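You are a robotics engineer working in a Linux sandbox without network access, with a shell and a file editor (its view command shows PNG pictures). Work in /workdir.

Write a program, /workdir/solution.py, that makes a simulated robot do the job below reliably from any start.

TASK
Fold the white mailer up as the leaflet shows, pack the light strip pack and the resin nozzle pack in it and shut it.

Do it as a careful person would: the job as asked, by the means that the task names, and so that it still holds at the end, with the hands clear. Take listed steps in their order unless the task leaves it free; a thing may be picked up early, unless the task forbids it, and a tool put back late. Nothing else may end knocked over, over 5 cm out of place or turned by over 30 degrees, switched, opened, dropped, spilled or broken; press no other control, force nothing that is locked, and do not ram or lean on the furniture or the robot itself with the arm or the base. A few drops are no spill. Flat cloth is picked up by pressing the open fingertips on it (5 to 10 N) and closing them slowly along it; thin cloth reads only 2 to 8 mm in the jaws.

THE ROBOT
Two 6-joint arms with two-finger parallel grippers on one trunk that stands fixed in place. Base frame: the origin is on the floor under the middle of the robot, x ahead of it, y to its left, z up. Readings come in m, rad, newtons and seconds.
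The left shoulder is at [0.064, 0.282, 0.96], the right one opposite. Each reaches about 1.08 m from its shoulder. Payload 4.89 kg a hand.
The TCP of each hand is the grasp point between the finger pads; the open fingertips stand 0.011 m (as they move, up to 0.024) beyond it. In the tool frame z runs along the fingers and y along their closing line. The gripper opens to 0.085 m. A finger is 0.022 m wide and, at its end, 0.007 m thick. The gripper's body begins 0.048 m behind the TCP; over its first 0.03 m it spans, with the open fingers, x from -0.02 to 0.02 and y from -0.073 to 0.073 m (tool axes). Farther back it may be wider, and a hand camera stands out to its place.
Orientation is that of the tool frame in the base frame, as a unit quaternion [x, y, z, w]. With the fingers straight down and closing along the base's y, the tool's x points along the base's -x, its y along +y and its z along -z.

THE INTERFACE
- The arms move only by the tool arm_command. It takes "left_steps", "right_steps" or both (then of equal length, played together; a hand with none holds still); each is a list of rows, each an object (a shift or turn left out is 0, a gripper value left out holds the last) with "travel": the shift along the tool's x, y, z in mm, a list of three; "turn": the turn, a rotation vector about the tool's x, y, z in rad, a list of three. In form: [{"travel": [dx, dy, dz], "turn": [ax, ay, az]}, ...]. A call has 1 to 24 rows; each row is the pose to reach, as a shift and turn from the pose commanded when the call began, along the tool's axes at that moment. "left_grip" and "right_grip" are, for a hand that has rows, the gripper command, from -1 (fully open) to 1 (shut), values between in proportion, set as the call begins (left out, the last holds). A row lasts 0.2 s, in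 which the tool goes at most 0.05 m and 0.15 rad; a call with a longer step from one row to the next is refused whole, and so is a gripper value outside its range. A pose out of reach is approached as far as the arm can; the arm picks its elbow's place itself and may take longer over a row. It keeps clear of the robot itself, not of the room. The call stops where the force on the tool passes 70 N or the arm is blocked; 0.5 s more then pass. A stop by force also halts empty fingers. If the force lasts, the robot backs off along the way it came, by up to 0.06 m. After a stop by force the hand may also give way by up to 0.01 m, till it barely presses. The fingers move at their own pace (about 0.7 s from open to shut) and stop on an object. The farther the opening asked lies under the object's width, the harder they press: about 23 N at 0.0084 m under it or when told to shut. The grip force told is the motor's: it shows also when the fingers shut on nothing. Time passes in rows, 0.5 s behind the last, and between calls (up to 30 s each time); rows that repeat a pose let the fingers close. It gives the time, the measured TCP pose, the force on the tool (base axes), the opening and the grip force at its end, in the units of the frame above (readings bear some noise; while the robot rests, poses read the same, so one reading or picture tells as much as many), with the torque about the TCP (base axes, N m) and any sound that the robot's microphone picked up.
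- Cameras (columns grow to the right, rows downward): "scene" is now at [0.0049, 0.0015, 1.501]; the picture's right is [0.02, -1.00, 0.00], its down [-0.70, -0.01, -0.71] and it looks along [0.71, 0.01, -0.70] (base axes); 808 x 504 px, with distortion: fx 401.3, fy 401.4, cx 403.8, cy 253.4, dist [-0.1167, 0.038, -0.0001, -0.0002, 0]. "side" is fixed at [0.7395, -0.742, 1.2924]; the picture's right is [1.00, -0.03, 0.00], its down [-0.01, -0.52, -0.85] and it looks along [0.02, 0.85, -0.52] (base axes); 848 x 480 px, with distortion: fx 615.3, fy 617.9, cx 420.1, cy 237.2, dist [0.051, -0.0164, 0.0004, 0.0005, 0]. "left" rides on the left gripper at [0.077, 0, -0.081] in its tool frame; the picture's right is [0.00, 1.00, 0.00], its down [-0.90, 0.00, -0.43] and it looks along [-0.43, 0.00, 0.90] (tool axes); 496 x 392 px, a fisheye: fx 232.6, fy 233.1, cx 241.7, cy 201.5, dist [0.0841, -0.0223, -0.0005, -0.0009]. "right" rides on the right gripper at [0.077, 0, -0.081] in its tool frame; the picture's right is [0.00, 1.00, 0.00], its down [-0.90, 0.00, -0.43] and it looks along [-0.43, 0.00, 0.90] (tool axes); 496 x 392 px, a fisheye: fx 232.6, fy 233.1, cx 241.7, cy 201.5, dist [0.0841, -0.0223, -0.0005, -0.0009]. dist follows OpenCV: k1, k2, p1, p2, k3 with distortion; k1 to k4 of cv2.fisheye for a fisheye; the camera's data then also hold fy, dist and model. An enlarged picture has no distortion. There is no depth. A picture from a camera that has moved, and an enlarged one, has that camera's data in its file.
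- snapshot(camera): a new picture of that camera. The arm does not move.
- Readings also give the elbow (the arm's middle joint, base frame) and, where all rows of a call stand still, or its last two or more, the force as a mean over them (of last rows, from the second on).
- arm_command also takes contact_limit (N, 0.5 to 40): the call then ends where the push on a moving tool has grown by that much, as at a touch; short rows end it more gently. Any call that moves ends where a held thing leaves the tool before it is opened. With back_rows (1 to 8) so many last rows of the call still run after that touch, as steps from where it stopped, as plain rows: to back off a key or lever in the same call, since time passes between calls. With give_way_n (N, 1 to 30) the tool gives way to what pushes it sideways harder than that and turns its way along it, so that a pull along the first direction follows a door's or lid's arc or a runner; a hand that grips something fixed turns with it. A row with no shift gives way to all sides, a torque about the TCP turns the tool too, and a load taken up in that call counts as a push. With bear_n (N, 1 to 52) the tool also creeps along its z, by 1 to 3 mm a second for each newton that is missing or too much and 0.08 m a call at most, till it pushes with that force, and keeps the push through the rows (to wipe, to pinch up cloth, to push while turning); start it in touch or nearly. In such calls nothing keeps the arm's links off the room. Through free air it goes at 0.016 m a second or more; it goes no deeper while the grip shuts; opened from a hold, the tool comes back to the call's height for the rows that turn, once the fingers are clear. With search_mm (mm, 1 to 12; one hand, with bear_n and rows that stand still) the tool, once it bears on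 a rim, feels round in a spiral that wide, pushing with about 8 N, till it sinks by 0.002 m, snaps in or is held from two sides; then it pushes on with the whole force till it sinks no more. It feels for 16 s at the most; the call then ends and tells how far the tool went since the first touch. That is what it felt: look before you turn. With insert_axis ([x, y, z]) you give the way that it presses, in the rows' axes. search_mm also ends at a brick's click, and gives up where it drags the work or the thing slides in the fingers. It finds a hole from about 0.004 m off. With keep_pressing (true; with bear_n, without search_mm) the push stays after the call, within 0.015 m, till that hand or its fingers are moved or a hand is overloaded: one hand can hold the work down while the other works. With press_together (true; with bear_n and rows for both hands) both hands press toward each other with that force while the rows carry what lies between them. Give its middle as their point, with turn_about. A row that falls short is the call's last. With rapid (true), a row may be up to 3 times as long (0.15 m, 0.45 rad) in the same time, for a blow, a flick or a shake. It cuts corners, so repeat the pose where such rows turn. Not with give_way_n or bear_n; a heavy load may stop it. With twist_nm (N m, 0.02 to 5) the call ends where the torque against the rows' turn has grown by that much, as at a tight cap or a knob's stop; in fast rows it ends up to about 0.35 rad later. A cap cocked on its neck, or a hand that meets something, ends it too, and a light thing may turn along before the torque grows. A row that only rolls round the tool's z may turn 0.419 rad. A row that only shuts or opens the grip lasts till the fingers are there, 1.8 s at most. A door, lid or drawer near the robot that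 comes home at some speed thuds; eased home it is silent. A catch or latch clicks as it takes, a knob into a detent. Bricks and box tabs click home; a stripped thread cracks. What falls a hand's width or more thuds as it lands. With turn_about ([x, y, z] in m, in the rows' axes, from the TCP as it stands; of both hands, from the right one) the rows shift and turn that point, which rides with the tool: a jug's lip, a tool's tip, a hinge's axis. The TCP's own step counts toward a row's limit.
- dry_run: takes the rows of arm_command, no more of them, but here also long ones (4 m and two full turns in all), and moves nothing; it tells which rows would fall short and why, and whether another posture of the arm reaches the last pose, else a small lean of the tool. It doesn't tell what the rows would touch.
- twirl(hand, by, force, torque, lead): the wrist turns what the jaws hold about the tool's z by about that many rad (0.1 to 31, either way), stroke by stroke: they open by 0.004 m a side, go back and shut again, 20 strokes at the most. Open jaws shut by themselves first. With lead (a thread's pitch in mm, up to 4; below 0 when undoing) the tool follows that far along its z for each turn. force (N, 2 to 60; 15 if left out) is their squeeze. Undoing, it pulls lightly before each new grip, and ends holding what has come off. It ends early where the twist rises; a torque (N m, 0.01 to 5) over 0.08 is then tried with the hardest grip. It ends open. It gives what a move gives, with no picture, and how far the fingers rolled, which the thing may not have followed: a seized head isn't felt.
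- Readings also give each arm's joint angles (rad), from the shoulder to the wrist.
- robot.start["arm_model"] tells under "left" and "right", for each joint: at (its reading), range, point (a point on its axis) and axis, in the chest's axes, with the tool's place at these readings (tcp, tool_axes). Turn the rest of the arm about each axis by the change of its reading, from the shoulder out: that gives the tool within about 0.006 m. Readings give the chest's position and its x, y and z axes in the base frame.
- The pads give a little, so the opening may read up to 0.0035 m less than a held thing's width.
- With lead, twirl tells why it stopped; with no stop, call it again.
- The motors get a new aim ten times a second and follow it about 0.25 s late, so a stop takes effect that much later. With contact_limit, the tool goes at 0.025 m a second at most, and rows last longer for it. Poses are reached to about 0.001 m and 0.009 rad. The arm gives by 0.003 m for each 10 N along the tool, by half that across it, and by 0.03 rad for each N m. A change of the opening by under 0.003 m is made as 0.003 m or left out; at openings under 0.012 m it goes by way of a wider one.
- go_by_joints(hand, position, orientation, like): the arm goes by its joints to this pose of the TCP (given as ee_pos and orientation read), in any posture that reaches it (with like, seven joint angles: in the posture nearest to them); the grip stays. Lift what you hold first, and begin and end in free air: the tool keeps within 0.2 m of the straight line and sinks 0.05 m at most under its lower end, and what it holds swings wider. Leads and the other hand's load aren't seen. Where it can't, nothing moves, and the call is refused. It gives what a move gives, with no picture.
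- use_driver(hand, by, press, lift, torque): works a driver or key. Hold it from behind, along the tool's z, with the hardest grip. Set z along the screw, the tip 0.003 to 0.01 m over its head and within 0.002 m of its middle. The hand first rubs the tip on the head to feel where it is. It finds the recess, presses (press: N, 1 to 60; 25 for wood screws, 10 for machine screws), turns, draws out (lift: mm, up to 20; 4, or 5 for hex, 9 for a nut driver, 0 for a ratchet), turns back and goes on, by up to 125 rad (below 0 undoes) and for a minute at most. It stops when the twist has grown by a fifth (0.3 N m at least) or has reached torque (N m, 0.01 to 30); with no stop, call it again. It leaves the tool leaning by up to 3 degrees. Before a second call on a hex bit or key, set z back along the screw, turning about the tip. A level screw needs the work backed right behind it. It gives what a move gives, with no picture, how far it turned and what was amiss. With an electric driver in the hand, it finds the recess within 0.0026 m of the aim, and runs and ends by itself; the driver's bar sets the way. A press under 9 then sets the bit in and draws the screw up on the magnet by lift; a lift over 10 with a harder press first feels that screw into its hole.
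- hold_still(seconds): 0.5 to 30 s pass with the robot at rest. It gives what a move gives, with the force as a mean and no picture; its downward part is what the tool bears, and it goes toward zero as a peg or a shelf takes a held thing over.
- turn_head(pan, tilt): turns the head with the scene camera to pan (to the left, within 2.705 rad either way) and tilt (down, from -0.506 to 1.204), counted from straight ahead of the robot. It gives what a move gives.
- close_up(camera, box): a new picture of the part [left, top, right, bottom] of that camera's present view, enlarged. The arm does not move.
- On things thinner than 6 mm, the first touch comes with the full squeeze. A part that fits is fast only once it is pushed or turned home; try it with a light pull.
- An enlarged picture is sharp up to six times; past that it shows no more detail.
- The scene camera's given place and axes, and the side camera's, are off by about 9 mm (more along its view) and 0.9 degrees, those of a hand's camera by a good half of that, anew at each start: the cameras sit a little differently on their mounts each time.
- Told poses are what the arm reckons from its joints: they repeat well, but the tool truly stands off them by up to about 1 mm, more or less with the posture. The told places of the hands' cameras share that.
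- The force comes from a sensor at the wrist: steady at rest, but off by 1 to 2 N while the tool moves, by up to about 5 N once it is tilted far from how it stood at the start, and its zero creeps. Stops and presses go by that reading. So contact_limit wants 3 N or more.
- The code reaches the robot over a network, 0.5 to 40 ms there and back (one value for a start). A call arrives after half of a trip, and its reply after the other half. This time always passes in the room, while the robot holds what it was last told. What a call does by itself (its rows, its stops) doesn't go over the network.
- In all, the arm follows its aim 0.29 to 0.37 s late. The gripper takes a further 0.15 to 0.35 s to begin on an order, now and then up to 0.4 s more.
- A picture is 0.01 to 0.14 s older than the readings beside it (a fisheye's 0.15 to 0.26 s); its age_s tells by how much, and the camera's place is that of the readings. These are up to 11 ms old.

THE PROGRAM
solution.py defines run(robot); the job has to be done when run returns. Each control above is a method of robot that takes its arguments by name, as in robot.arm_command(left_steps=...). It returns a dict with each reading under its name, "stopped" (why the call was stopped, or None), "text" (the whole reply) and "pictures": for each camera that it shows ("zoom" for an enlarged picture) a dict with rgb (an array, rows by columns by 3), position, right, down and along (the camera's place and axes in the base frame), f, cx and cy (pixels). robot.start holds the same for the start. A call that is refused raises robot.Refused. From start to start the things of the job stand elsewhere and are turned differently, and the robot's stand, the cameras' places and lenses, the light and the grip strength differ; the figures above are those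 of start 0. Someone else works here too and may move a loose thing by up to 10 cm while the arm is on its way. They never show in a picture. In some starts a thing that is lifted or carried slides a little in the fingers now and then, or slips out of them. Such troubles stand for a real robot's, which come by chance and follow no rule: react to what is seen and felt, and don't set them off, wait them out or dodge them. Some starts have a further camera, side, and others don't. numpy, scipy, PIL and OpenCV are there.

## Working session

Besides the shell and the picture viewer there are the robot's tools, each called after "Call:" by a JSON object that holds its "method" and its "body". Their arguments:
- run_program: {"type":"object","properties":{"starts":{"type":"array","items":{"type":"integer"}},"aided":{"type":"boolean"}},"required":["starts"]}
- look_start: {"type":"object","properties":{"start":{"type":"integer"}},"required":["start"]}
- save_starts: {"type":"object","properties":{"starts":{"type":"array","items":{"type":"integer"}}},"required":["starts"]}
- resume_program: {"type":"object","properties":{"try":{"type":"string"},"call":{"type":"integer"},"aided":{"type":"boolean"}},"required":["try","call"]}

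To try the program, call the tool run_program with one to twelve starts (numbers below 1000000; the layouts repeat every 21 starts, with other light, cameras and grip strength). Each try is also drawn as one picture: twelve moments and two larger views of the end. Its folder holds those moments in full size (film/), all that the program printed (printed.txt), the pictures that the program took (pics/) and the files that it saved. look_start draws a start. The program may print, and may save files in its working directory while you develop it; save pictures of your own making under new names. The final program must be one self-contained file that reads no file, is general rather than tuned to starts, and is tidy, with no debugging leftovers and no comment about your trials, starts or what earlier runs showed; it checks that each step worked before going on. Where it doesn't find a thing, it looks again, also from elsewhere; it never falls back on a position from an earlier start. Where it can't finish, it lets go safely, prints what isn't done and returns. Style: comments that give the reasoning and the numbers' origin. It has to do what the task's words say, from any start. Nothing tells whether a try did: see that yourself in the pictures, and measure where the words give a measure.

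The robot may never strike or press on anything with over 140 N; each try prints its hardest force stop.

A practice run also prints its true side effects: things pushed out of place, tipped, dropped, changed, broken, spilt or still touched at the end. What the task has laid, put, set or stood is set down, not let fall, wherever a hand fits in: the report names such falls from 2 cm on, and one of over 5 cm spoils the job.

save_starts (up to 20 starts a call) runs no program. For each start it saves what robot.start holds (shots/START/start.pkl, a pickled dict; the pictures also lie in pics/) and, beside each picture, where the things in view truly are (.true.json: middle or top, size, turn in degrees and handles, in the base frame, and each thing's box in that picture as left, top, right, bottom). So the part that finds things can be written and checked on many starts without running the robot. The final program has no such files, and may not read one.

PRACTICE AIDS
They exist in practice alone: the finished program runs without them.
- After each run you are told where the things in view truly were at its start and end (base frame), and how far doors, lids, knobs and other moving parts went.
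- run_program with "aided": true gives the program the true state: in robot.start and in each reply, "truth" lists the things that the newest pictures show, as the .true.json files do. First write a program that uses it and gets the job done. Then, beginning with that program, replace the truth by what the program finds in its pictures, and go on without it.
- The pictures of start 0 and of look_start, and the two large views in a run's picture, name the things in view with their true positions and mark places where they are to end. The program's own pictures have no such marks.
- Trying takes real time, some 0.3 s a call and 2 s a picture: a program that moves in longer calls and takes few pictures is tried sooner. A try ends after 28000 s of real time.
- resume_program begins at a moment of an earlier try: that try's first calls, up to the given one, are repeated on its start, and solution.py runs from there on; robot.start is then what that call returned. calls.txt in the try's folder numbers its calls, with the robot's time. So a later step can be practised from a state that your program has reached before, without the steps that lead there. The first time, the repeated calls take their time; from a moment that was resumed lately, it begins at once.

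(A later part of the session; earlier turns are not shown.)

```bash
cd /workdir; cat dev/aid.py; cat dev/lg.sh; sed -n 215,345p /tmp/src070/c_bench.py
```

```text
# ================================ development hooks ================================
import pickle, time
np.set_printoptions(precision=1, suppress=True, linewidth=200)
RESUME = []
QUIET = False
SHORT = {'front wall': 'front', 'back wall': 'back', 'lid': 'lid', 'tuck flap': 'tuck'}
for s_ in ('right ', 'left '):
    for a_, b_ in (('front ear', 'front ear'), ('back ear', 'back ear'), ('lid wing', 'wing'), ('outer wall', 'wall'), ('wall top', 'top'), ('inner wall', 'inner')):
        SHORT[s_ + a_] = s_ + b_
def ab(n): return n if ' ' not in n else n[0].upper() + {'front ear': 'fe', 'back ear': 'be', 'wing': 'wing', 'wall': 'out', 'top': 'top', 'inner': 'in'}[n.split(' ', 1)[1]]
def t_angles(T): return {SHORT[t['name'][13:]]: t['now'] for t in T if 'now' in t and t['name'][13:] in SHORT}
def t_thing(T, name='white mailer'):
    for t in T:
        if t['name'] == name: return t
ARM_MODEL = {'left': {'at': [-0.03421, 0.32201, 0.0, 1.42384, 1.74411, 1.56765, -0.03264], 'range': [[-2.96706, 2.96706], [-1.65806, 1.95477], [0.0, 0.0], [0.03491, 2.86234], [-1.15192, 4.76475], [-2.96706, 2.96706], [-3.05433, 3.05433]], 'point': [[0.06, 0.42, 0.0], [0.0647, 0.2821, 0.0], [0.0647, 0.2821, 0.0], [0.1947, 0.4176, 0.4031], [0.5805, 0.4308, 0.3348], [0.5848, 0.3038, 0.3348], [0.6846, 0.3069, 0.2346]], 'axis': [[0.0, 0.0, -1.0], [-0.0341, 0.9994, 0.0], [0.0, 0.0, 0.0], [-0.0341, 0.9994, 0.0], [0.0341, -0.9994, 0.0], [0.9994, 0.0341, -0.0019], [0.0018, 0.0032, 1.0]], 'slides': [False, False, False, False, False, False, False], 'tcp': [0.6843, 0.3065, 0.0926], 'tool_axes': [[-1.0, -0.0015, 0.0018], [-0.0015, 1.0, -0.0032], [-0.0018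, -0.0032, -1.0]]}, 'right': {'at': [-0.12095, 0.29339, 0.0, 1.65667, 1.94883, 1.57149, -0.1206], 'range': [[-2.96706, 2.96706], [-1.65806, 1.95477], [0.0, 0.0], [0.03491, 2.86234], [-1.15192, 4.76475], [-2.96706, 2.96706], [-3.05433, 3.05433]], 'point': [[0.06, -0.42, 0.0], [0.0766, -0.283, 0.0], [0.0766, -0.283, 0.0], [0.1828, -0.4279, 0.4068], [0.5443, -0.4718, 0.2617], [0.5597, -0.3457, 0.2617], [0.6588, -0.3579, 0.1616]], 'axis': [[0.0, 0.0, 1.0], [0.1206, 0.9927, 0.0], [0.0, 0.0, 0.0], [0.1206, 0.9927, 0.0], [-0.1206, -0.9927, 0.0], [-0.9927, 0.1206, 0.0012], [-0.0013, -0.0006, -1.0]], 'slides': [False, False, False, False, False, False, False], 'tcp': [0.6586, -0.3579, 0.0195], 'tool_axes': [[-1.0, 0.0004, 0.0013], [0.0004, 1.0, -0.0006], [-0.0013, -0.0006, -1.0]]}}
class Proxy:
    def __init__(s, r): s.r = r; s.start = {'arm_model': ARM_MODEL, **r.start}; s.Refused = r.Refused; s.n = 0; s.T = r.start.get('truth', []); s.t0 = time.time()
    def __getattr__(s, k):
        f = getattr(s.r, k)
        def g(**a):
            s.n += 1; r = f(**a)
            if k in ('snapshot', 'close_up'): s.T = r.get('truth', [])
            return r
        return g
def note(*a):
    with open('full.log', 'a') as f: print(*a, file=f)
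def keep(kind, **d):
    with open('data.pkl', 'ab') as f: pickle.dump((kind, d), f)
def slim(p):
    p = {k: v for k, v in p.items() if k != 'white'}
    p['rgb'] = cv2.imencode('.png', p['rgb'])[1]
    if 'hands' in p: p['hands'] = cv2.imencode('.png', p['hands'])[1]
    return p
def truth_text(self, box):
    T = self.hands.robot.T; m = t_thing(T); A = t_angles(T)
    d = '' if m is None else ' box %s %.0f t%s' % (box.local(np.array(m['centre']) * 1000).round().astype(int), wrap(m['yaw'] - box.yaw), m['tilt'])
    old = getattr(self, 'old', {}); ch = {k: v for k, v in A.items() if abs(v - old.get(k, 0)) >= 1.5}
    self.old = {**old, **ch}
    return d + ' ' + ' '.join(f'{ab(k)}={v:.0f}' for k, v in ch.items())
def _log(self, tag, side=RIGHT):
    H = self.hands; p, R = self.box.local_pose(H.pose(side), side); w = H.opening(side)
    F = self.box.axes.T @ H.force(side) * [side, 1, 1]
    if not QUIET: self.eyes.zoom(self.box.point([(-200, -110, 0), (200, 110, 220)]))
    note(f"  {tag}: #{H.robot.n} t={H.reply['time_s']:.0f}", (p + R @ [0, 0, tip_depth(w)]).round().astype(int), 'F', F.round().astype(int), 'w%.0f' % w + ('' if QUIET else truth_text(self, self.box)))
def _seen(self, camera, creases, box, folds, share):
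    T = self.hands.robot.T; A = t_angles(T)
    keep('look', n=self.hands.robot.n, pic=slim(camera.picture), error=self.eyes.errors['scene'], box=(self.box.origin, self.box.yaw), folds=dict(self.folds), creases=creases, truth=T)
    err = ' '.join(f'{ab(k)}:{folds[k]:.0f}/{A.get(k, np.nan):.0f}' for k in folds if k in creases or abs(folds[k] - A.get(k, folds[k])) > 5)
    note(f'  look #{self.hands.robot.n} {share:.2f} moved', self.box.local(box.origin)[:2].round().astype(int), '%.1f' % (box.yaw - self.box.yaw), '|' + truth_text(self, box), '|', err)
def _calibrated(self, pictures, first, x, scenes):
    keep('cal', pics=[slim(p) for p in pictures], first=slim(first.picture), x=x, truth=self.hands.robot.T)
    note('  calibrated', x[:4], np.round(x[4:], 2).tolist(), ['%.2f' % (a / max(b, 1)) for a, b in (agreement(*p) for p in scenes(x))], truth_text(self, Frame(x[:3], x[3])))
def _pack_seen(self, camera, name, height, found):
    t = t_thing(self.hands.robot.T, name); H = self.hands
    keep('pack', n=H.robot.n, pic=slim(camera.picture), error=self.eyes.errors[HAND[self.lead]], name=name, height=height, grey=self.eyes.greys[HAND[self.lead]], truth=t, pose=H.pose(self.lead))
    s = '' if t is None else 'true %s %.0f t%s' % (self.box.local(np.array(t['centre']) * 1000).round(), wrap(t['yaw'] - self.box.yaw - 90, 180), t['tilt'])
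    note(f'  {name} #{H.robot.n}', s, ['%.1f %s %.0f' % (m, self.box.local(f.origin)[:2], wrap(f.yaw - self.box.yaw, 180)) for m, f in found[:2]])
def _begins(self, name):
    H = self.hands; e = self.eyes
    st = dict(name=name, time=H.reply['time_s'], n=H.robot.n, box=(self.box.origin, self.box.yaw), folds=self.folds, unsure=self.unsure, table=self.table and vars(self.table), errors=e.errors, greys=e.greys,
              wide=e.wide and {**{k: v for k, v in e.wide.items() if k != 'white'}, 'rgb': e.wide['rgb'].shape}, aim=H.aim, clicks=(H.clicks, self.clicks_before), old=getattr(self, 'old', {}),
              turn=self.turn, lead=self.lead, loose={k: (f.origin, f.yaw) for k, f in self.loose.items()})
    pickle.dump(st, open('state_%d.pkl' % H.robot.n, 'wb'))
    note(f"== {name} #{H.robot.n} t={H.reply['time_s']:.0f} real {time.time() - H.robot.t0:.0f}", st['table'] and {k: round(float(v), 1) for k, v in st['table'].items() if np.ndim(v) == 0} if 'front and' in name else '')
def _resumed(self, steps):
    if not RESUME: return steps
    st = min(map(pickle.loads, RESUME), key=lambda st: sum(np.linalg.norm(st['aim'][s][0] - self.hands.pose(s)[0]) for s in HAND) + abs(st.get('time', self.hands.reply['time_s']) - self.hands.reply['time_s']))
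    self.hands.robot.n = st['n']; self.box = Frame(*st['box']); self.folds = st['folds']; self.unsure = st.get('unsure', set()); self.old = st['old']
    self.hands.clicks, self.clicks_before = st.get('clicks', (0, {}))
    if st['table']: self.table = Table.__new__(Table); vars(self.table).update(st['table'])
    self.turn, self.lead, self.loose = st['turn'], st['lead'], {k: Frame(*f) for k, f in st['loose'].items()}
    e = self.eyes; e.errors = st['errors']; e.greys = st['greys']; e.wide = st['wide'] and {**st['wide'], 'rgb': np.zeros(st['wide']['rgb'], 'u1')}; self.hands.aim = st['aim']
    steps = self.steps()
    return steps[[n for n, _ in steps].index(st['name']):]
def _troubled(self):
    import traceback, sys
    note('TROUBLE', sys.exc_info()[1], [f'{f.name}:{f.lineno}' for f in traceback.extract_tb(sys.exc_info()[2])][1:])
    if self.eyes.wide: self.log('trouble')
    self.count = getattr(self, 'count', 0) + 1
    if self.count > MAX_TROUBLES: raise SystemExit
MAX_TROUBLES = 1
def setup(robot):
    p = Proxy(robot); job = Job(p); job.resumed(job.steps()); H = job.hands
    H.aim = {s: H.pose(s) for s in HAND}
    return p, job, H
def true_box(job):
    job.eyes.zoom(job.box.point([(-200, -110, 0), (200, 110, 220)])); m = t_thing(job.hands.robot.T)
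    job.box = Frame([m['centre'][0]*1000, m['centre'][1]*1000, 730], m['yaw'])
def fine(job, tag, side):
    H = job.hands; p, R = job.box.local_pose(H.pose(side), side); w = H.opening(side)
    F = job.box.axes.T @ H.force(side) * [side, 1, 1]
    job.eyes.zoom(job.box.point([(-200, -110, 0), (200, 110, 220)])); A = t_angles(H.robot.T)
    o, t, i = (A.get(f'{HAND[side]} {n}', np.nan) for n in ('wall', 'top', 'inner'))
    tab = np.array([88.2, 1.4]) + 58.9 * np.array(cos_sin(o)) + 7 * np.array(cos_sin(o + t)) + 59.2 * np.array(cos_sin(o + t + i))
    note(f"  {tag}: #{H.robot.n}", (p + R @ [0, 0, tip_depth(w)]).round(1), 'F', F.round().astype(int), 'w%.1f g%.1f' % (w, H.read(side, 'grip_force')), 'out %.1f top %.1f in %.1f' % (o, t, i), 'tab', tab.round(1),
         'fe %.0f be %.0f front %.1f back %.1f' % tuple(A.get(k, np.nan) for k in (f'{HAND[side]} front ear', f'{HAND[side]} back ear', 'front', 'back')))
Bench.fine = fine
Bench.log = _log; Bench.seen = _seen; Bench.calibrated = _calibrated; Bench.pack_seen = _pack_seen; Bench.begins = _begins; Bench.resumed = _resumed; Bench.troubled = _troubled
Bench.touched = lambda self, p, w: note('  felt %.1f w%.0f' % ((p[0] + p[1] @ [0, 0, tip_depth(w)])[2] - CARD, w))
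_call = Hands.call
def _logged_call(self, rows, openings, options):
    why = _call(self, rows, openings, options)
    heard = re.findall('heard:.*', self.reply['text'])
    if heard: note('    #%d' % self.robot.n, heard)
    with open('calls.log', 'a') as f:
        extra = [l for l in self.reply['text'].split('\n') if not re.match(r'(left_|right_|time_s|chest|head|truth|(left|right) joints allow)', l)]
        f.write('#%d t=%.1f %s n=%d %s %s e=%s F=%s | %s\n' % (self.robot.n, self.reply['time_s'], list(rows), len(next(iter(rows.values()))), openings, {k: v for k, v in options.items() if k != 'insert_axis'},
                [(self.pose(s)[0] - self.aim[s][0]).round(1).tolist() for s in rows], [self.force(s).round().tolist() for s in HAND], ' '.join(extra)[:400]))
    return why
Hands.call = _logged_call
_run = run
def run(robot):
    p = Proxy(robot)
    try: _run(p)
    except SystemExit: pass
    note('END #%d real %.0f' % (p.n, time.time() - p.t0))
#!/bin/bash
# short log: drops uneventful looks
for r in "$@"; do echo "##### $r"; python3 - "$r" <<'PY'
import sys,re
for l in open(f'/workdir/runs/{sys.argv[1]}/full.log'):
    l=l.rstrip()
    if l.startswith('  felt'): continue
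    m=re.match(r'  look #\d+ ([\d.]+) moved \[ *(-?\d+) +(-?\d+)\] (-?[\d.]+) \| box \[ *(-?\d+) +(-?\d+) +(-?\d+)\] (-?\d+) t(\d+) (.*)\| ?(.*)',l)
    if m:
        g=m.groups()
        if float(g[0])>=0.8 and max(abs(int(g[i])) for i in (1,2,4,5))<3 and abs(float(g[3]))<1 and abs(int(g[7]))<2 and not g[9].strip(): continue
    print(re.sub(r' +',' ',l).replace('| box','|')[:200])
PY
done
            return [(Camera(picture, x[4:10]), blank) for picture in pictures] + [(Camera(first.picture, x[10:]), blank)]

        spread = [10, 10, 15, 3] + [0.5] * 3 + [4] * 3 + [0.9] * 3 + [12] * 3
        x = fit(scenes, np.r_[rough.origin, rough.yaw, self.eyes.errors["right"], scene_error], spread,
                (14, 14, 8, 5, 3, 2, 2))
        self.calibrated(pictures, first, x, scenes)  #dev
        if any(found < 0.5 * expected for found, expected in (agreement(*pair) for pair in scenes(x))):
            raise Trouble("the cameras do not agree on the blank's place")
        self.box = Frame(x[:3], x[3])
        self.eyes.errors = {"right": x[4:10], "scene": x[10:]}
        if not self.eyes.greys:
            self.eyes.greys = {"right": table_grey(*scenes(x)[2]), "scene": table_grey(*scenes(x)[3])}

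    # ---- shifting the mailer

    def grip_point(self):
        return BLANK_MIDDLE if self.flat() else -3 * V

    def slide(self, goal):
        """The standing front wall is a handle: pinched by its middle, the box goes just where the hand goes."""
        c, s = cos_sin(self.folds["front"])
        axes = attitude(back=self.folds["front"] - 90, spin=90)
        grip, above = (tips_at((0, -54 - height * c, 1.4 + height * s), axes) for height in (30, 95))
        self.approach(RIGHT, above, 30, 120)
        self.feel_to(RIGHT, grip, 8)
        self.pinch(RIGHT, "front wall")
        self.box = goal
        self.go(RIGHT, grip, step=12, still=2)
        self.go(RIGHT, opening=30, still=4)
        self.go(RIGHT, above, (above[0] + [120, 0, 50], axes), step=25)
        self.park(RIGHT)

    def ways_to(self, goal):
        """Three ways, as rows of x, y, z (of the grip point) and yaw: to where it can turn, the turn, and the rest.

        On the spot, the table holds the wide card against turning better than two fingertips turn it.
        Once the card slides, little of that friction is left: so it is turned while it goes in circles.
        """
        def line(a, b):
            return np.linspace(a, b, 2 + int(np.linalg.norm((b - a)[:2]) / 20))

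        swing = wrap(goal.yaw - self.box.yaw)
        start = np.r_[self.box.point(self.grip_point()), self.box.yaw]
        end = goal.point(self.grip_point())
        pivot = start.copy()
        if self.flat() and (abs(swing) > 10 or abs(start[1] - end[1]) > 30):
            # Here the blank is off the mat, the table carries it all round, and the leaflet's foot is out of its way.
            pivot[:2] = min(self.table.front + 185, self.table.back - 280, 830), end[1]
        circles = int(np.ceil((abs(swing) - 0.7) / 12))
        turning = [pivot]
        for t in np.linspace(0, 1, 12 * circles + 1)[1:]:
            c, s = cos_sin(135 + 360 * circles * t)
            turning.append(pivot + [14 + 20 * c, -14 + 20 * s, 0, swing * t])
        return line(start, pivot), np.array(turning), line(turning[-1], np.r_[end, turning[-1][3]])

    def frame_at(self, row):
        return Frame(row[:3] - turn(Z, row[3]) @ self.grip_point(), row[3])

    def drag(self, side, way):
        """Slides the mailer under two fingertips: rubber grips the card better than the card grips the table."""
        # The wrist has room for 84 degrees of the card's turn, half on each side of straight ahead.
        way = way[np.abs(way[:, 3] - way[0, 3]) <= 84]
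        # The pads creep: the card follows by 94 % of the way and two thirds of the turn. The arm gives by 2 mm.
        hand_way = way[0] + (way - way[0]) * [1.06, 1.06, 1, 1.5]
        hand_way[-1, :2] += 2 * unit(way[-1, :2] - way[-2, :2])
        axes = turn(Z, side * wrap(-90 - (hand_way[0, 3] + hand_way[-1, 3]) / 2)) @ attitude(back=-15)
        self.hold(side, 0, self.grip_point()[1], axes, 85 if self.flat() else 50, 14, height=110)
        pose = self.here(side)
        self.bear(side, 14, *[self.box.local_pose(self.frame_at(row).pose(pose, side), side) for row in hand_way],
                  step=13, still=3)
        self.box = self.frame_at(way[-1])
        self.let_go(side, (0, 0, 70))
        self.park(side)

    def duster_on_blank(self):
        """If the duster lies on the flat blank: a place beside the blank where it can be held."""
        middle = self.box.point(BLANK_MIDDLE)
        camera = self.eyes.zoom(middle + [(250, -50, 0), (-250, -50, 0), (250, 400, 0), (-250, 400, 0)])
        grid = plan_grid(middle - 400, middle + 400, middle[2] + 12, 5)
        pixels = camera.project(grid)
        cloth = sample(coloured(camera, "duster", self.eyes.greys["scene"]), pixels) * camera.shows(pixels)
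        gap = cKDTree(self.box.point(EDGE_POINT[EDGE_CUT])[:, :2]).query(grid[..., :2])[0]
        touch = grid[(cv2.erode(cloth, np.ones((3, 3), "u1")) > 0) & (gap < 4)]
        places = grid[(cv2.erode(cloth, np.ones((9, 9), "u1")) > 0) & (gap > 40)]
        if len(touch) and len(places):
            return places[np.linalg.norm(places - touch.mean(0), axis=1).argmin()]
        return None

    def bring_to(self, x, y, slack):
        """Squares the mailer to the table, with its base's middle at this place. `slack`: mm in u and v, degrees."""
        goal = Frame([x, y, self.box.origin[2]], -90)
        for _ in range(12):
            self.look()
            off, swing = goal.local(self.box.origin), abs(wrap(self.box.yaw - goal.yaw))
            if (np.abs([*off[:2], swing]) < slack).all():
                return
            self.park(*HAND)
            if self.folds["front"] > 60:
                self.slide(goal)
                continue
            ways = self.ways_to(goal)
            if self.clear_packs(list(map(self.frame_at, np.vstack(ways)))):
                continue
            duster = self.duster_on_blank() if len(ways[0]) > 2 else None
            if duster is not None:
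                # The duster would come along: it is held in its place while the blank is drawn out.
                self.travel(LEFT, self.over(LEFT, duster, 45), 30)
                self.press(LEFT, 20, depth=52)
                self.drag(RIGHT, ways[0])
                self.let_go(LEFT, (0, 0, 70))
                self.park(LEFT)
            else:
                # How far a wide turn came out has to be seen before the mailer goes near the edge.
                self.drag(LEFT if ways[0][0, 1] > 150 else RIGHT, np.vstack(ways[:2] if swing > 10 else ways))
        raise Trouble("the mailer does not follow the hand")

    # ---- handling the packs

    def find_pack(self, name):
        """The pack's frame, v along it. The head looks first, then the hand from above."""
        height = self.box.origin[2]
        for misfit, pack in find_packs(self.eyes.zoom(self.table.corners), name, self.eyes.greys["scene"], height):
            if misfit < 3 and self.table.carries(pack.origin):
                return pack
        for ahead in (100, 280):
            self.travel(RIGHT, self.over(RIGHT, (min(self.table.front + ahead, 900), self.table.right + 170), 180), 85)
            pack = self.pack_under_hand(name, height)
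            if pack and self.table.carries(pack.origin):
                return pack
        raise Trouble(f"the {name} is not to be seen")
```

```bash
cd /workdir; cut -c1-260 runs/075_start11/full.log | head -70
```

```text
== lay the blank at the table's edge #1 t=0 real 2 
  look #17 0.99 moved [0 0] 0.0 | box [-21   6   1] -1 t0  | 
  calibrated [859.2  31.9 730.1 114.6] [-0.47, 0.04, -0.26, -0.51, -6.5, -2.96, 0.47, -0.26, 0.24, 21.71, -1.41, 0.27] ['0.95', '0.95', '0.96', '0.99']  box [-1  0  1] -1 t0 
  look #19 0.99 moved [0 0] 0.0 | box [-1  0  1] -1 t0  | 
  goal [  22. -238.] 0 [-0.4 -0.4 -0.4 10.6 10.6 10.6]
  light strip pack #24 true [-243.  199.    8.] 82 t0 ['0.5 [-244.  199.] 83']
  light strip pack #27 true [-243.  199.    8.] 82 t0 ['0.5 [-243.9  199. ] 83']
  grip 48.1 5.5: #31 t=41 [-246  200    9] F [0 0 1] w48 box [-1  0  1] -1 t0 
  look #38 0.99 moved [0 0] -0.0 | box [-1  0  1] -1 t0  | 
  look #42 0.99 moved [0 0] 0.0 | box [-1  0  1] -1 t0  | 
  felt 732.4 w86
  look #46 1.00 moved [0 0] 0.0 | box [-1  0  1] -1 t0  | 
  look #56 0.15 moved [4 7] -5.3 | box [-37   5   2] -9 t0  | 
  look #58 0.99 moved [-33  16] -14.5 | box [0 0 2] 0 t0  | 
  look #62 0.98 moved [1 0] 0.1 | box [0 0 2] 0 t0  | 
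  felt 732.6 w86
  look #66 0.98 moved [0 0] -0.1 | box [-1  0  1] 0 t0  | 
  look #78 0.11 moved [-5 -2] 2.1 | box [-14  26   2] -22 t0  | 
  look #80 0.99 moved [-20  22] -19.5 | box [0 1 2] 0 t0  | 
  look #84 0.98 moved [0 0] -0.1 | box [0 1 2] 0 t0  | 
  felt 732.5 w86
  look #88 0.98 moved [0 0] 0.0 | box [0 1 1] 0 t0  | 
  look #95 0.99 moved [1 8] -5.8 | box [0 0 1] -0 t0  | 
  look #99 0.98 moved [0 0] -0.0 | box [0 0 1] -0 t0  | 
  felt 732.4 w86
  look #103 0.98 moved [0 0] 0.0 | box [0 0 1] -0 t0  | 
  look #110 0.99 moved [ 8 10] -5.3 | box [-1  0  2] 0 t0  | 
  look #114 0.98 moved [0 0] -0.0 | box [-1  0  2] 0 t0  | 
  felt 732.4 w86
  look #118 0.98 moved [0 1] -0.0 | box [0 0 1] 0 t0  | 
  look #124 0.99 moved [4 7] -2.1 | box [0 1 2] 0 t0  | 
  look #128 0.98 moved [0 0] -0.0 | box [0 1 2] 0 t0  | 
  felt 732.5 w86
  look #132 0.98 moved [0 0] 0.0 | box [0 1 1] 0 t0  | 
  look #138 0.99 moved [5 5] -1.1 | box [-1  1  2] -0 t0  | 
  look #142 0.98 moved [0 0] -0.0 | box [-1  0  2] 0 t0  | 
  felt 732.5 w86
  look #146 0.98 moved [0 0] 0.0 | box [0 0 1] -0 t0  | 
  look #152 0.99 moved [6 6] -1.3 | box [0 0 2] 0 t0  | 
  look #156 0.98 moved [0 0] -0.0 | box [0 0 2] 0 t0  | 
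  felt 732.6 w86
  look #160 0.98 moved [0 0] 0.0 | box [0 0 1] 0 t0  | 
  look #166 0.99 moved [5 6] -1.6 | box [-1  0  2] -1 t0  | 
  look #170 0.98 moved [0 0] -0.0 | box [-1  0  2] -0 t0  | 
  felt 732.5 w86
  look #174 0.98 moved [0 1] 0.0 | box [0 0 1] -1 t0  | 
  look #180 0.99 moved [4 6] -1.4 | box [0 0 2] -1 t0  | 
  look #184 0.98 moved [0 0] -0.0 | box [0 0 2] -1 t0  | 
  felt 732.5 w86
  look #188 0.98 moved [0 0] -0.0 | box [0 0 1] -1 t0  | 
  look #194 0.99 moved [5 6] -1.5 | box [0 0 2] -1 t0  | 
  look #198 0.99 moved [0 0] -0.0 | box [0 0 2] -1 t0  | 
  felt 732.6 w86
  look #202 0.98 moved [0 0] 0.0 | box [0 1 1] -1 t0  | 
TROUBLE the mailer does not follow the hand ['lay_out:1484', 'end_wall_station:1498', 'station:1077']
  trouble: #208 t=379 [ 592 -220  250] F [1 0 0] w85 box [5 6 2] -1 t0 
== lay the blank at the table's edge #211 t=383 real 512 
  look #212 0.99 moved [5 6] -1.3 | box [0 0 2] 0 t0  | 
  goal [  22. -238.] 0 [-0.4 -0.4 -0.4 10.6 10.6 10.6]
  look #216 0.99 moved [0 0] -0.0 | box [0 0 2] 0 t0  | 
  felt 732.5 w86
  look #220 0.98 moved [0 0] 0.0 | box [0 0 1] 0 t0  | 
  look #226 0.99 moved [5 6] -1.6 | box [0 0 2] -0 t0  | 
  look #230 0.98 moved [0 0] -0.0 | box [0 0 2] -0 t0  | 
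  felt 732.5 w86
  look #234 0.98 moved [0 0] -0.0 | box [0 1 1] -0 t0  | 
  look #240 0.99 moved [6 6] -1.6 | box [0 0 2] -0 t0  | 
  look #244 0.98 moved [0 0] -0.0 | box [0 0 2] -0 t0  | 
  felt 732.6 w86
  look #248 0.98 moved [0 0] -0.0 | box [0 0 1] -0 t0  | 
```

```bash
cd /workdir; grep -n "^#1[4-6][0-9] " runs/075_start11/calls.log | cut -c1-330; echo; cut -c1-200 runs/075_start19/full.log | head -30; echo;  cut -c1-200 runs/075_start3/full.log | head -30
```

```text
89:#141 t=258.5 [1] n=21 {1: 85} {} e=[[-0.6, 0.9, 0.9]] F=[[1.0, -0.0, 0.0], [-0.0, 0.0, 1.0]] | 
90:#143 t=261.9 [1] n=13 {} {'contact_limit': 12} e=[[-0.4, 0.7, 0.3]] F=[[0.0, -0.0, -0.0], [-1.0, 0.0, 0.0]] | 
91:#144 t=263.6 [1] n=8 {} {'contact_limit': 6} e=[[-0.3, 0.6, 0.0]] F=[[1.0, -0.0, 0.0], [-1.0, 0.0, 1.0]] | stopped in row 6 (right hand): the force on the tool changed by as much as was asked; the commanded pose now lies on the row's line, as far along as the tool got
92:#145 t=266.0 [1] n=9 {} {'bear_n': 14, 'keep_pressing': True} e=[[-0.5, 0.7, 0.0]] F=[[-2.0, -2.0, 13.0], [-1.0, 0.0, 1.0]] | 
93:#147 t=270.8 [1] n=20 {} {'bear_n': 14} e=[[3.1, -1.0, 0.0]] F=[[6.0, -4.0, 14.0], [-1.0, 0.0, 1.0]] | 
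94:#148 t=271.8 [1] n=5 {} {} e=[[0.0, 0.0, 0.0]] F=[[2.0, -0.0, 0.0], [-1.0, 0.0, 1.0]] | stopped in row 3 (right hand): the held thing left the tool; the commanded pose is now the measured one
95:#149 t=273.2 [1] n=4 {} {} e=[[0.0, 0.2, 0.5]] F=[[0.0, -0.0, -0.0], [-1.0, 0.0, 1.0]] | 
96:#150 t=274.2 [1] n=2 {} {} e=[[-0.3, -0.3, -0.9]] F=[[1.0, -0.0, -0.0], [-0.0, 0.0, -0.0]] | 
97:#151 t=278.6 [1] n=19 {} {} e=[[1.6, -0.8, -0.4]] F=[[1.0, -0.0, 0.0], [-0.0, 0.0, 0.0]] | 
98:#155 t=283.8 [1] n=21 {1: 85} {} e=[[-0.1, -0.3, -0.9]] F=[[0.0, -1.0, 1.0], [-1.0, 0.0, 0.0]] | 
99:#157 t=287.2 [1] n=13 {} {'contact_limit': 12} e=[[0.2, -0.2, -0.1]] F=[[1.0, -1.0, 0.0], [-1.0, 0.0, 0.0]] | 
100:#158 t=288.7 [1] n=8 {} {'contact_limit': 6} e=[[-0.0, -0.1, 0.0]] F=[[0.0, 0.0, 1.0], [-1.0, 0.0, -0.0]] | stopped in row 5 (right hand): the force on the tool changed by as much as was asked; the commanded pose now lies on the row's line, as far along as the tool got
101:#159 t=291.1 [1] n=9 {} {'bear_n': 14, 'keep_pressing': True} e=[[-0.0, -0.0, 0.0]] F=[[-3.0, -2.0, 12.0], [-1.0, 0.0, 0.0]] | 
102:#161 t=295.9 [1] n=20 {} {'bear_n': 14} e=[[2.8, -1.6, 0.0]] F=[[5.0, -4.0, 14.0], [-1.0, 0.0, 0.0]] | 
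103:#162 t=297.0 [1] n=5 {} {} e=[[0.0, 0.0, 0.0]] F=[[0.0, 0.0, -0.0], [-1.0, 0.0, 0.0]] | stopped in row 4 (right hand): the held thing left the tool; the commanded pose is now the measured one
104:#163 t=298.2 [1] n=3 {} {} e=[[0.0, -0.6, -0.4]] F=[[1.0, -1.0, -1.0], [-1.0, 0.0, 0.0]] | 
105:#164 t=299.3 [1] n=2 {} {} e=[[-0.2, 0.8, 0.7]] F=[[0.0, -1.0, -0.0], [-1.0, 0.0, 0.0]] | 
106:#165 t=303.8 [1] n=19 {} {} e=[[-4.0, 1.9, 0.7]] F=[[1.0, -1.0, 0.0], [-1.0, -0.0, 0.0]] | 
107:#169 t=308.9 [1] n=21 {1: 85} {} e=[[-0.0, 0.9, 0.4]] F=[[1.0, -0.0, 1.0], [-1.0, 0.0, 0.0]] | 

== lay the blank at the table's edge #1 t=0 real 2 
  look #17 0.99 moved [0 0] -0.0 | box [ 2 19  1] -0 t0  | 
  calibrated [ 713.7 -118.8  730.4  265.2] [0.21, 0.23, -0.36, 0.69, -6.92, -10.16, 0.67, 0.38, -0.31, -5.34, -2.6, 24.22] ['0.98', '0.92', '0.93', '0.99']  box [ 0 -1  1] -0 t0 
  look #19 0.99 moved [0 0] -0.0 | box [ 0 -1  1] -0 t0  | 
  goal [  22. -238.] 0 [23.9 23.9 23.9 19.5 19.5 19.5]
  look #23 0.99 moved [0 0] -0.0 | box [ 0 -1  1] -0 t0  | 
  felt 732.3 w86
  look #27 0.99 moved [0 0] -0.0 | box [0 0 1] -0 t0  | 
  look #34 0.99 moved [12 12] -5.1 | box [-1 -1  2] -0 t0  | 
  look #38 0.99 moved [0 0] 0.0 | box [-1 -1  2] -0 t0  | 
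  felt 732.4 w86
  look #42 0.99 moved [0 0] 0.0 | box [-1 -1  1] -0 t0  | 
  look #48 0.99 moved [4 6] -1.9 | box [-1 -1  2] -0 t0  | 
  look #52 0.99 moved [0 0] 0.0 | box [ 0 -1  2] -0 t0  | 
  felt 732.5 w86
  look #56 0.99 moved [0 0] 0.0 | box [ 0 -1  1] -0 t0  | 
  look #62 0.99 moved [3 4] -1.8 | box [-1 -1  2] -1 t0  | 
  look #66 0.99 moved [0 0] 0.0 | box [ 0 -1  2] -1 t0  | 
  felt 732.2 w86
  look #70 0.99 moved [0 0] -0.0 | box [-1 -1  1] -1 t0  | 
  look #76 0.99 moved [3 4] -1.5 | box [-1 -1  2] 0 t0  | 
  look #80 0.99 moved [0 0] 0.0 | box [-1 -1  2] 0 t0  | 
  felt 732.4 w86
  look #84 0.99 moved [0 0] 0.0 | box [-1 -1  1] 0 t0  | 
  look #90 0.99 moved [3 3] -2.1 | box [-1  0  2] -0 t0  | 
  station [  25.2 -240.5] -2.1 [24.8 24.8 24.8 19.2 19.2 18.4]
  look #103 0.99 moved [0 0] 0.0 | box [-1  0  2] -0 t0  | 
  calibrated [614.  -54.9 731.  268.4] [0.22, 0.33, -0.54, 0.05, -6.63, -10.48, 0.7, 0.2, -0.45, -2.85, -2.86, 23.85] ['0.96', '0.91', '0.96', '0.99']  box [-1  0  1] -0 t0 
== fold the front and back walls #103 t=172 real 198 {'yaw': 0.3, 'left': 182.2, 'front': 588.6, 'right': -497.3, 'back': 1055.1}
  look #104 0.99 moved [0 0] -0.0 | box [-1  0  1] -0 t0  | 

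== lay the blank at the table's edge #1 t=0 real 1 
  look #17 0.98 moved [0 0] 0.0 | box [-15  -9   1] 1 t0  | 
  calibrated [763.6 -78.  727.7 291.7] [-0.04, -0.02, -0.43, 5.46, 1.95, 2.26, -0.05, -0.03, -1.03, -1.44, 11.02, -8.93] ['0.87', '0.91', '0.94', '0.98']  box [0 0 3] 0 t0 
  look #19 0.98 moved [0 0] 0.0 | box [0 0 3] 0 t0  | 
  goal [  22. -238.] 0 [23.9 23.9 23.9 23.9 23.9 23.9]
  look #23 0.99 moved [0 0] 0.0 | box [0 0 3] 0 t0  | 
  felt 731.1 w86
  look #27 0.98 moved [0 0] 0.0 | box [0 0 3] 0 t0  | 
  look #33 0.99 moved [5 3] -2.4 | box [0 0 4] -1 t0  | 
  light strip pack #38 true [203. 204.  10.] 55 t0 ['0.5 [202.2 204.9] 55']
  light strip pack #41 true [203. 204.  10.] 55 t0 ['0.5 [202.  204.4] 55']
  grip 48.0 2.2: #45 t=70 [200 206   9] F [2 0 0] w48 box [0 0 4] -1 t0 
  grip 47.7 3.6: #48 t=75 [200 206   9] F [2 0 0] w48 box [0 0 4] -1 t0 
  grip 47.7 5.9: #51 t=80 [200 206   9] F [2 0 0] w48 box [0 0 4] -1 t0 
  look #58 0.99 moved [0 0] 0.0 | box [0 0 4] -1 t0  | 
  look #62 0.99 moved [0 0] -0.0 | box [0 0 4] -1 t0  | 
  felt 731.2 w86
  look #66 0.98 moved [0 0] -0.0 | box [0 0 3] -1 t0  | 
  look #72 0.99 moved [ 7 11] -4.9 | box [-1 -1  4] -0 t0  | 
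  look #76 0.99 moved [0 0] -0.0 | box [ 0 -1  4] -0 t0  | 
  felt 731.5 w86
  look #80 0.99 moved [0 0] -0.0 | box [ 0 -1  3] -0 t0  | 
  look #85 0.99 moved [4 5] -1.5 | box [-1  0  4] -0 t0  | 
  look #89 0.99 moved [0 0] -0.0 | box [-1  0  4] -0 t0  | 
  felt 731.5 w86
  look #93 0.99 moved [0 0] 0.0 | box [-1  0  3] -1 t0  | 
  look #98 0.99 moved [3 3] -1.2 | box [-1  0  4] 0 t0  | 
  station [  25.2 -241.4] -1.2 [26.3 26.3 26.3 26.3 26.3 26.3]
  look #111 0.99 moved [0 0] -0.0 | box [-1  0  4] 0 t0  | 
  calibrated [663.5  -4.7 731.2 269.1] [-0.06, 0.12, -0.69, 4.51, 3.46, -0.49, 0.09, -0.09, -1.29, -0.62, 11.11, -11.05] ['0.92', '0.91', '0.94', '0.99']  box [-2  0  1] -0 t0 
```

```bash
cd /workdir; ls -d runs/06* | tr '\n' ' '; for r in runs/06[5-9]_start*; do [ -f $r/full.log ] && { echo $r; awk '/^== fold the front/{exit} {print}' $r/full.log | grep -v "felt\|pack\|grip\|moved \[ *-\?[01] *-\?[01]\] -\?0\.[0-3]" | cut -c1-90 | head -12; }; done 2>/dev/null | head -120
```

```text
runs/060_start20 runs/062_start19 runs/063_start105 runs/063_start106 runs/063_start107 runs/063_start108 runs/063_start109 runs/063_start110 runs/063_start111 runs/063_start112 runs/063_start113 runs/063_start114 runs/063_start115 runs/063_start116 runs/064_start112 runs/065_start112 runs/066_start112 runs/067_start0 runs/067_start109 runs/068_start109 runs/069_start105 runs/069_start106 runs/069_start107 runs/069_start108 runs/069_start109 runs/069_start115 runs/069_start117 runs/069_start118 runs/069_start119 runs/069_start120 runs/066_start112
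start r [32.  22.9  1.9] w64.9 F [ 1.7 -4.5 27.4] T [-0.16, 0.12, -0.17] 235.5
start l [-30.  -41.3  38.3] w0.0 F [-1.5 -3.2  0.8] T [-0.13, 0.11, -0.09] 235.5
0 r [32.4 24.2  1.8] w65.1 F [ 2.1 -1.1 26.8] T [-0.19, 0.08, -0.44] 238.8
0 l [-29.6 -23.8  25.3] w0.0 F [ -3.2 -12.1  10.2] T [-0.17, 0.16, -0.14] 238.8
1 r [32.3 24.6  1.7] w65.1 F [ 2.6 -1.5 27.6] T [-0.21, -0.03, -0.37] 244.9
1 l [-29.8 -24.8  24.2] w0.0 F [ -1.9 -11.6   9.5] T [-0.07, 0.15, -0.11] 244.9
2 r [32.5 24.5  1.8] w65.1 F [ 2.7 -1.2 27.6] T [-0.22, 0.01, -0.37] 251.1
2 l [-29.6 -25.   23.8] w0.0 F [ -2.1 -11.4   8.5] T [-0.09, 0.16, -0.1] 251.1
3 r [32.5 24.7  1.8] w65.1 F [ 2.3 -0.6 27.2] T [-0.26, 0.0, -0.33] 257.2
3 l [-29.8 -24.8  23.6] w0.0 F [ -2.  -11.1   8.4] T [-0.05, 0.2, -0.12] 257.2
4 r [32.5 24.8  1.8] w65.1 F [ 2.3 -0.3 27.1] T [-0.24, -0.01, -0.33] 263.5
4 l [-29.3 -24.4  23.5] w0.0 F [ -1.7 -11.8   8.1] T [-0.05, 0.16, -0.09] 263.5
runs/067_start109
    #34 ['heard: crack']
runs/069_start105
== lay the blank at the table's edge #0 t=0 real 0 
  calibrated [756.1  69.7 732.8 231.3] [-0.19, 0.08, 0.05, -2.61, -2.06, 5.95, -0.49, 0.14
  trouble: #34 t=40 [122 307  32] F [0 0 0] w45 box [ 0  0 -2] -0 t0 
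== lay the blank at the table's edge #40 t=51 real 61 
  look #101 0.99 moved [7 3] -7.6 | box [ 0  0 -1] 1 t0  | 
  look #115 0.99 moved [ 3 -3] -1.8 | box [ 0 -1 -1] -0 t0  | 
  calibrated [608.6  45.8 730.4 268.3] [-0.16, 0.1, -0.0, -2.51, -3.4, 7.89, -0.27, -0.15,
runs/069_start106
== lay the blank at the table's edge #0 t=0 real 0 
  calibrated [ 735.8 -133.1  729.7  282.2] [0.13, -0.24, 0.44, -2.84, 2.11, 1.44, 0.45, -1
  look #51 0.99 moved [-2  2] 0.8 | box [ 0 -2  2] 0 t0  | 
  look #66 0.99 moved [ 2 -3] -1.1 | box [-1 -1  1] 0 t0  | 
  calibrated [ 660.  -104.7  730.1  269. ] [0.17, -0.13, 0.3, -3.62, 2.49, 1.22, 0.55, -1.
runs/069_start107
== lay the blank at the table's edge #0 t=0 real 0 
  calibrated [776.3 -28.6 730.7 238. ] [-0.6, 0.11, -0.7, 4.66, 4.96, -2.71, -0.33, 0.16, 
  look #34 0.99 moved [12 16] -8.2 | box [0 0 1] 0 t0  | 
  look #49 0.99 moved [ 6 -2] -2.3 | box [ 0 -1  1] 0 t0  | 
  calibrated [611.1  -6.8 729.6 267.8] [-0.55, 0.19, -0.73, 4.24, 4.46, -1.78, -0.21, -0.1
runs/069_start108
== lay the blank at the table's edge #0 t=0 real 0 
  calibrated [764.1 -77.8 728.6 291.6] [-0.21, 0.11, 0.03, 3.32, 3.8, 8.72, 1.05, -0.06, -
  look #52 0.99 moved [ 3 -1] -1.0 | box [0 0 3] -0 t0  | 
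  look #67 0.99 moved [ 3 -3] -0.9 | box [ 0 -1  3] -0 t0  | 
  calibrated [659.3  -1.8 728.8 269.2] [-0.2, 0.22, -0.06, 2.58, 3.95, 8.39, 1.16, 0.03, -
runs/069_start109
== lay the blank at the table's edge #0 t=0 real 0 
  calibrated [756.6 -37.4 731.1 245.5] [0.33, 0.02, -0.4, -0.32, -0.68, 7.58, 0.48, 0.21, 
  look #33 0.99 moved [13  7] -7.4 | box [ 0 -1  1] 0 t0  | 
  look #48 0.99 moved [ 5 -2] -2.1 | box [ 0 -2  0] 0 t0  | 
  calibrated [610.7  43.8 730.7 268.1] [0.38, 0.13, -0.5, -0.66, -0.75, 8.13, 0.57, -0.03,
runs/069_start115
== lay the blank at the table's edge #0 t=0 real 0 
  calibrated [736.8  91.2 728.7 268. ] [0.12, -0.05, -0.45, 0.7, -1.71, -2.9, -0.2, -0.05,
  look #58 0.99 moved [-2 -3] -1.4 | box [ 0 -1  3] 0 t0  | 
  calibrated [609.5  51.8 729.3 268.8] [0.18, 0.08, -0.54, -0.13, -1.21, -3.39, -0.24, -0.
runs/069_start117
== lay the blank at the table's edge #0 t=0 real 0 
  calibrated [750.2  25.1 730.3 237.8] [0.54, 0.11, -0.09, 3.16, 5.18, 0.71, -0.73, 0.16, 
  look #53 0.99 moved [10  3] -9.9 | box [ 0 -1  1] -0 t0  | 
  look #94 0.99 moved [ 5 -2] -3.6 | box [ 0 -1  1] 1 t0  | 
  look #108 0.99 moved [6 1] -1.6 | box [ 0 -1  2] 1 t0  | 
  calibrated [612.3  42.  730.1 268.5] [0.61, 0.13, -0.12, 3.22, 5.64, 0.48, -0.59, -0.05,
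runs/069_start118
== lay the blank at the table's edge #0 t=0 real 0 
  calibrated [785.5 -10.  729.7   8.5] [0.32, 0.33, 0.0, -1.87, 4.11, 6.9, 0.07, 0.69, -0.
  look #73 0.99 moved [18 -8] 9.1 | box [-1  0  2] 0 t0  | 
  look #89 0.98 moved [ 5 -1] 1.3 | box [ 0 -1  2] -0 t0  | 
  look #104 0.98 moved [ 2 -1] -1.1 | box [ 0 -1  2] 0 t0  | 
  calibrated [611.3  46.7 727.6 -90.9] [0.39, 0.48, -0.22, -2.41, 3.43, 8.82, 0.62, 0.44, 
runs/069_start119
== lay the blank at the table's edge #0 t=0 real 0 
  calibrated [788.  -57.8 732.5  21.5] [-0.13, -0.21, 0.73, 0.11, 1.87, -6.4, -0.26, 0.33,
  look #75 0.99 moved [13 -5] 8.4 | box [ 0  1 -1] 1 t0  | 
  look #92 0.99 moved [2 2] 1.8 | box [-1  0 -1] 0 t0  | 
  look #107 0.99 moved [ 3 -4] -0.9 | box [-1 -1 -1] -0 t0  | 
  look #121 0.99 moved [6 2] -1.0 | box [-1 -1 -1] -0 t0  | 
  calibrated [665.5  -8.2 728.5 -91. ] [-0.09, -0.24, 0.72, 0.56, -0.19, -2.95, 0.21, 0.07
runs/069_start120
== lay the blank at the table's edge #0 t=0 real 0 
  calibrated [711.8 -62.3 730.4 271.4] [0.39, 0.14, 0.11, -4.81, -1.28, 3.71, -0.13, -0.53
  look #33 0.99 moved [5 0] -0.8 | box [-1  0  2] -0 t0  | 
  calibrated [609.6  -6.9 731.1 269.5] [0.41, 0.32, -0.12, -5.77, -0.7, 3.27, -0.09, -0.73
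```

```bash
cd /workdir; cut -c1-220 runs/075_start41/full.log | head -60; ls runs/075_start41 runs/075_start41/pics | head -80
```

```text
== lay the blank at the table's edge #1 t=0 real 2 
  look #18 0.98 moved [0 0] 0.0 | box [20 -6  1] 0 t0  | 
  calibrated [562.1 620.4 732.3   3. ] [-0.01, 0.34, -0.18, -2.58, 2.77, -6.56, -0.3, 0.02, -0.35, 13.86, -9.42, 20.74] ['0.94', '0.95', '0.91', '0.99']  box [ 0  0 -1] -0 t0 
  look #20 0.98 moved [0 0] 0.0 | box [ 0  0 -1] -0 t0  | 
  goal [  22. -343.] 0 [ -43.1  -16.8   25.  -250.5 -250.5 -250.5]
  look #24 0.97 moved [0 0] 0.0 | box [ 0  0 -1] -0 t0  | 
  felt 732.8 w86
  look #28 0.96 moved [0 0] -0.0 | box [ 0  0 -1] -0 t0  | 
  look #36 0.96 moved [13  2] 5.4 | box [0 0 0] -1 t0  | 
  look #40 0.99 moved [0 0] -0.0 | box [0 0 0] -1 t0  | 
  felt 732.7 w86
  look #44 0.99 moved [0 0] 0.0 | box [ 0  0 -1] -1 t0  | 
  look #51 0.93 moved [0 1] 2.2 | box [-1 -1  0] -0 t0  | 
  station [  23.1 -343.3] 2.2 [ -51.7  -29.4   30.7 -264.8 -264.8 -264.8]
  look #65 0.93 moved [0 0] 0.0 | box [-1 -1  0] -0 t0  | 
  calibrated [387.7 555.3 730.  -45.1] [0.02, 0.22, 0.03, -2.01, 1.94, -4.36, 0.11, 0.47, -0.19, 5.34, 0.28, 22.36] ['0.95', '0.88', '0.97', '0.94']  box [ 0 -1  2] 0 t0 
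== fold the front and back walls #65 t=123 real 150 {'yaw': 43.1, 'left': 482.3, 'front': 639.4, 'right': -314.2, 'back': 1072.9}
  look #66 0.95 moved [0 0] 0.0 | box [ 0 -1  2] 0 t0  | 
  station [  22.9 -342.2] 1.8 [ -50.2  -27.2   29.6 -262.1 -262.1 -262.1]
  look #69 0.98 moved [0 0] -0.0 | box [ 0 -1  2] 0 t0  | 
  felt 731.6 w25
  look #73 0.97 moved [0 0] -0.0 | box [ 0 -1  2] 0 t0  | 
TROUBLE a hand was stopped (out of reach) ['end_walls:1503', 'crease_back:1520', 'reach_under:1473', 'travel:829', 'go:791', 'move:261']
  trouble: #75 t=143 [  71 -139  187] F [-2  0  0] w0 box [ 0 -1  2] 0 t0 
== fold the front and back walls #81 t=158 real 186 {'yaw': 43.1, 'left': 482.3, 'front': 639.4, 'right': -314.2, 'back': 1072.9}
  look #83 0.94 moved [0 0] 0.1 | box [ 0 -1  2] -0 t0  | 
  station [  22.6 -342.5] 1.9 [ -50.2  -27.4   28.  -262.5 -262.5 -262.5]
  look #86 0.98 moved [0 0] -0.0 | box [ 0 -1  2] -0 t0  | 
  felt 730.6 w26
  look #90 0.97 moved [0 1] -0.1 | box [ 0 -1  2] 0 t0  | 
TROUBLE a hand was stopped (out of reach) ['end_walls:1503', 'crease_back:1520', 'reach_under:1473', 'travel:829', 'go:791', 'move:261']
  trouble: #92 t=179 [  71 -141  186] F [-1  0  0] w0 box [ 0 -1  2] 0 t0 
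== fold the front and back walls #98 t=199 real 226 {'yaw': 43.1, 'left': 482.3, 'front': 639.4, 'right': -314.2, 'back': 1072.9}
  look #100 0.95 moved [0 0] 0.0 | box [ 1 -1  2] 0 t0  | 
  station [  23.  -342.1] 1.9 [ -50.7  -27.8   30.1 -262.9 -262.9 -262.9]
  look #103 0.98 moved [0 0] -0.0 | box [ 0 -1  2] 0 t0  | 
  felt 731.4 w25
  look #107 0.97 moved [0 0] -0.0 | box [ 1 -1  2] 0 t0  | 
TROUBLE a hand was stopped (out of reach) ['end_walls:1503', 'crease_back:1520', 'reach_under:1473', 'travel:829', 'go:791', 'move:261']
  trouble: #109 t=219 [  70 -140  185] F [-2  0  0] w0 box [ 1 -1  2] 0 t0 
END #109 real 248
runs/075_start41:
calls.log
calls.txt
data.pkl
film
film.png
full.log
pics
printed.txt
solution.py
state_1.pkl
state_65.pkl
state_81.pkl
state_98.pkl

runs/075_start41/pics:
000_left.json
000_left.png
000_right.json
000_right.png
000_scene.json
000_scene.png
000_side.json
000_side.png
001_scene.json
001_scene.png
004_scene.json
004_scene.png
005_zoom.json
005_zoom.png
006_zoom.json
006_zoom.png
011_left.json
011_left.png
016_left.json
016_left.png
020_left.json
020_left.png
022_zoom.json
022_zoom.png
023_scene.json
023_scene.png
024_zoom.json
024_zoom.png
025_zoom.json
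025_zoom.png
026_zoom.json
026_zoom.png
029_zoom.json
029_zoom.png
034_zoom.json
034_zoom.png
045_zoom.json
045_zoom.png
046_zoom.json
046_zoom.png
047_zoom.json
047_zoom.png
050_zoom.json
050_zoom.png
055_zoom.json
055_zoom.png
064_zoom.json
064_zoom.png
065_zoom.json
065_zoom.png
070_left.json
070_left.png
075_left.json
075_left.png
079_left.json
079_left.png
081_zoom.json
081_zoom.png
082_zoom.json
082_zoom.png
086_zoom.json
086_zoom.png
091_zoom.json
091_zoom.png
```

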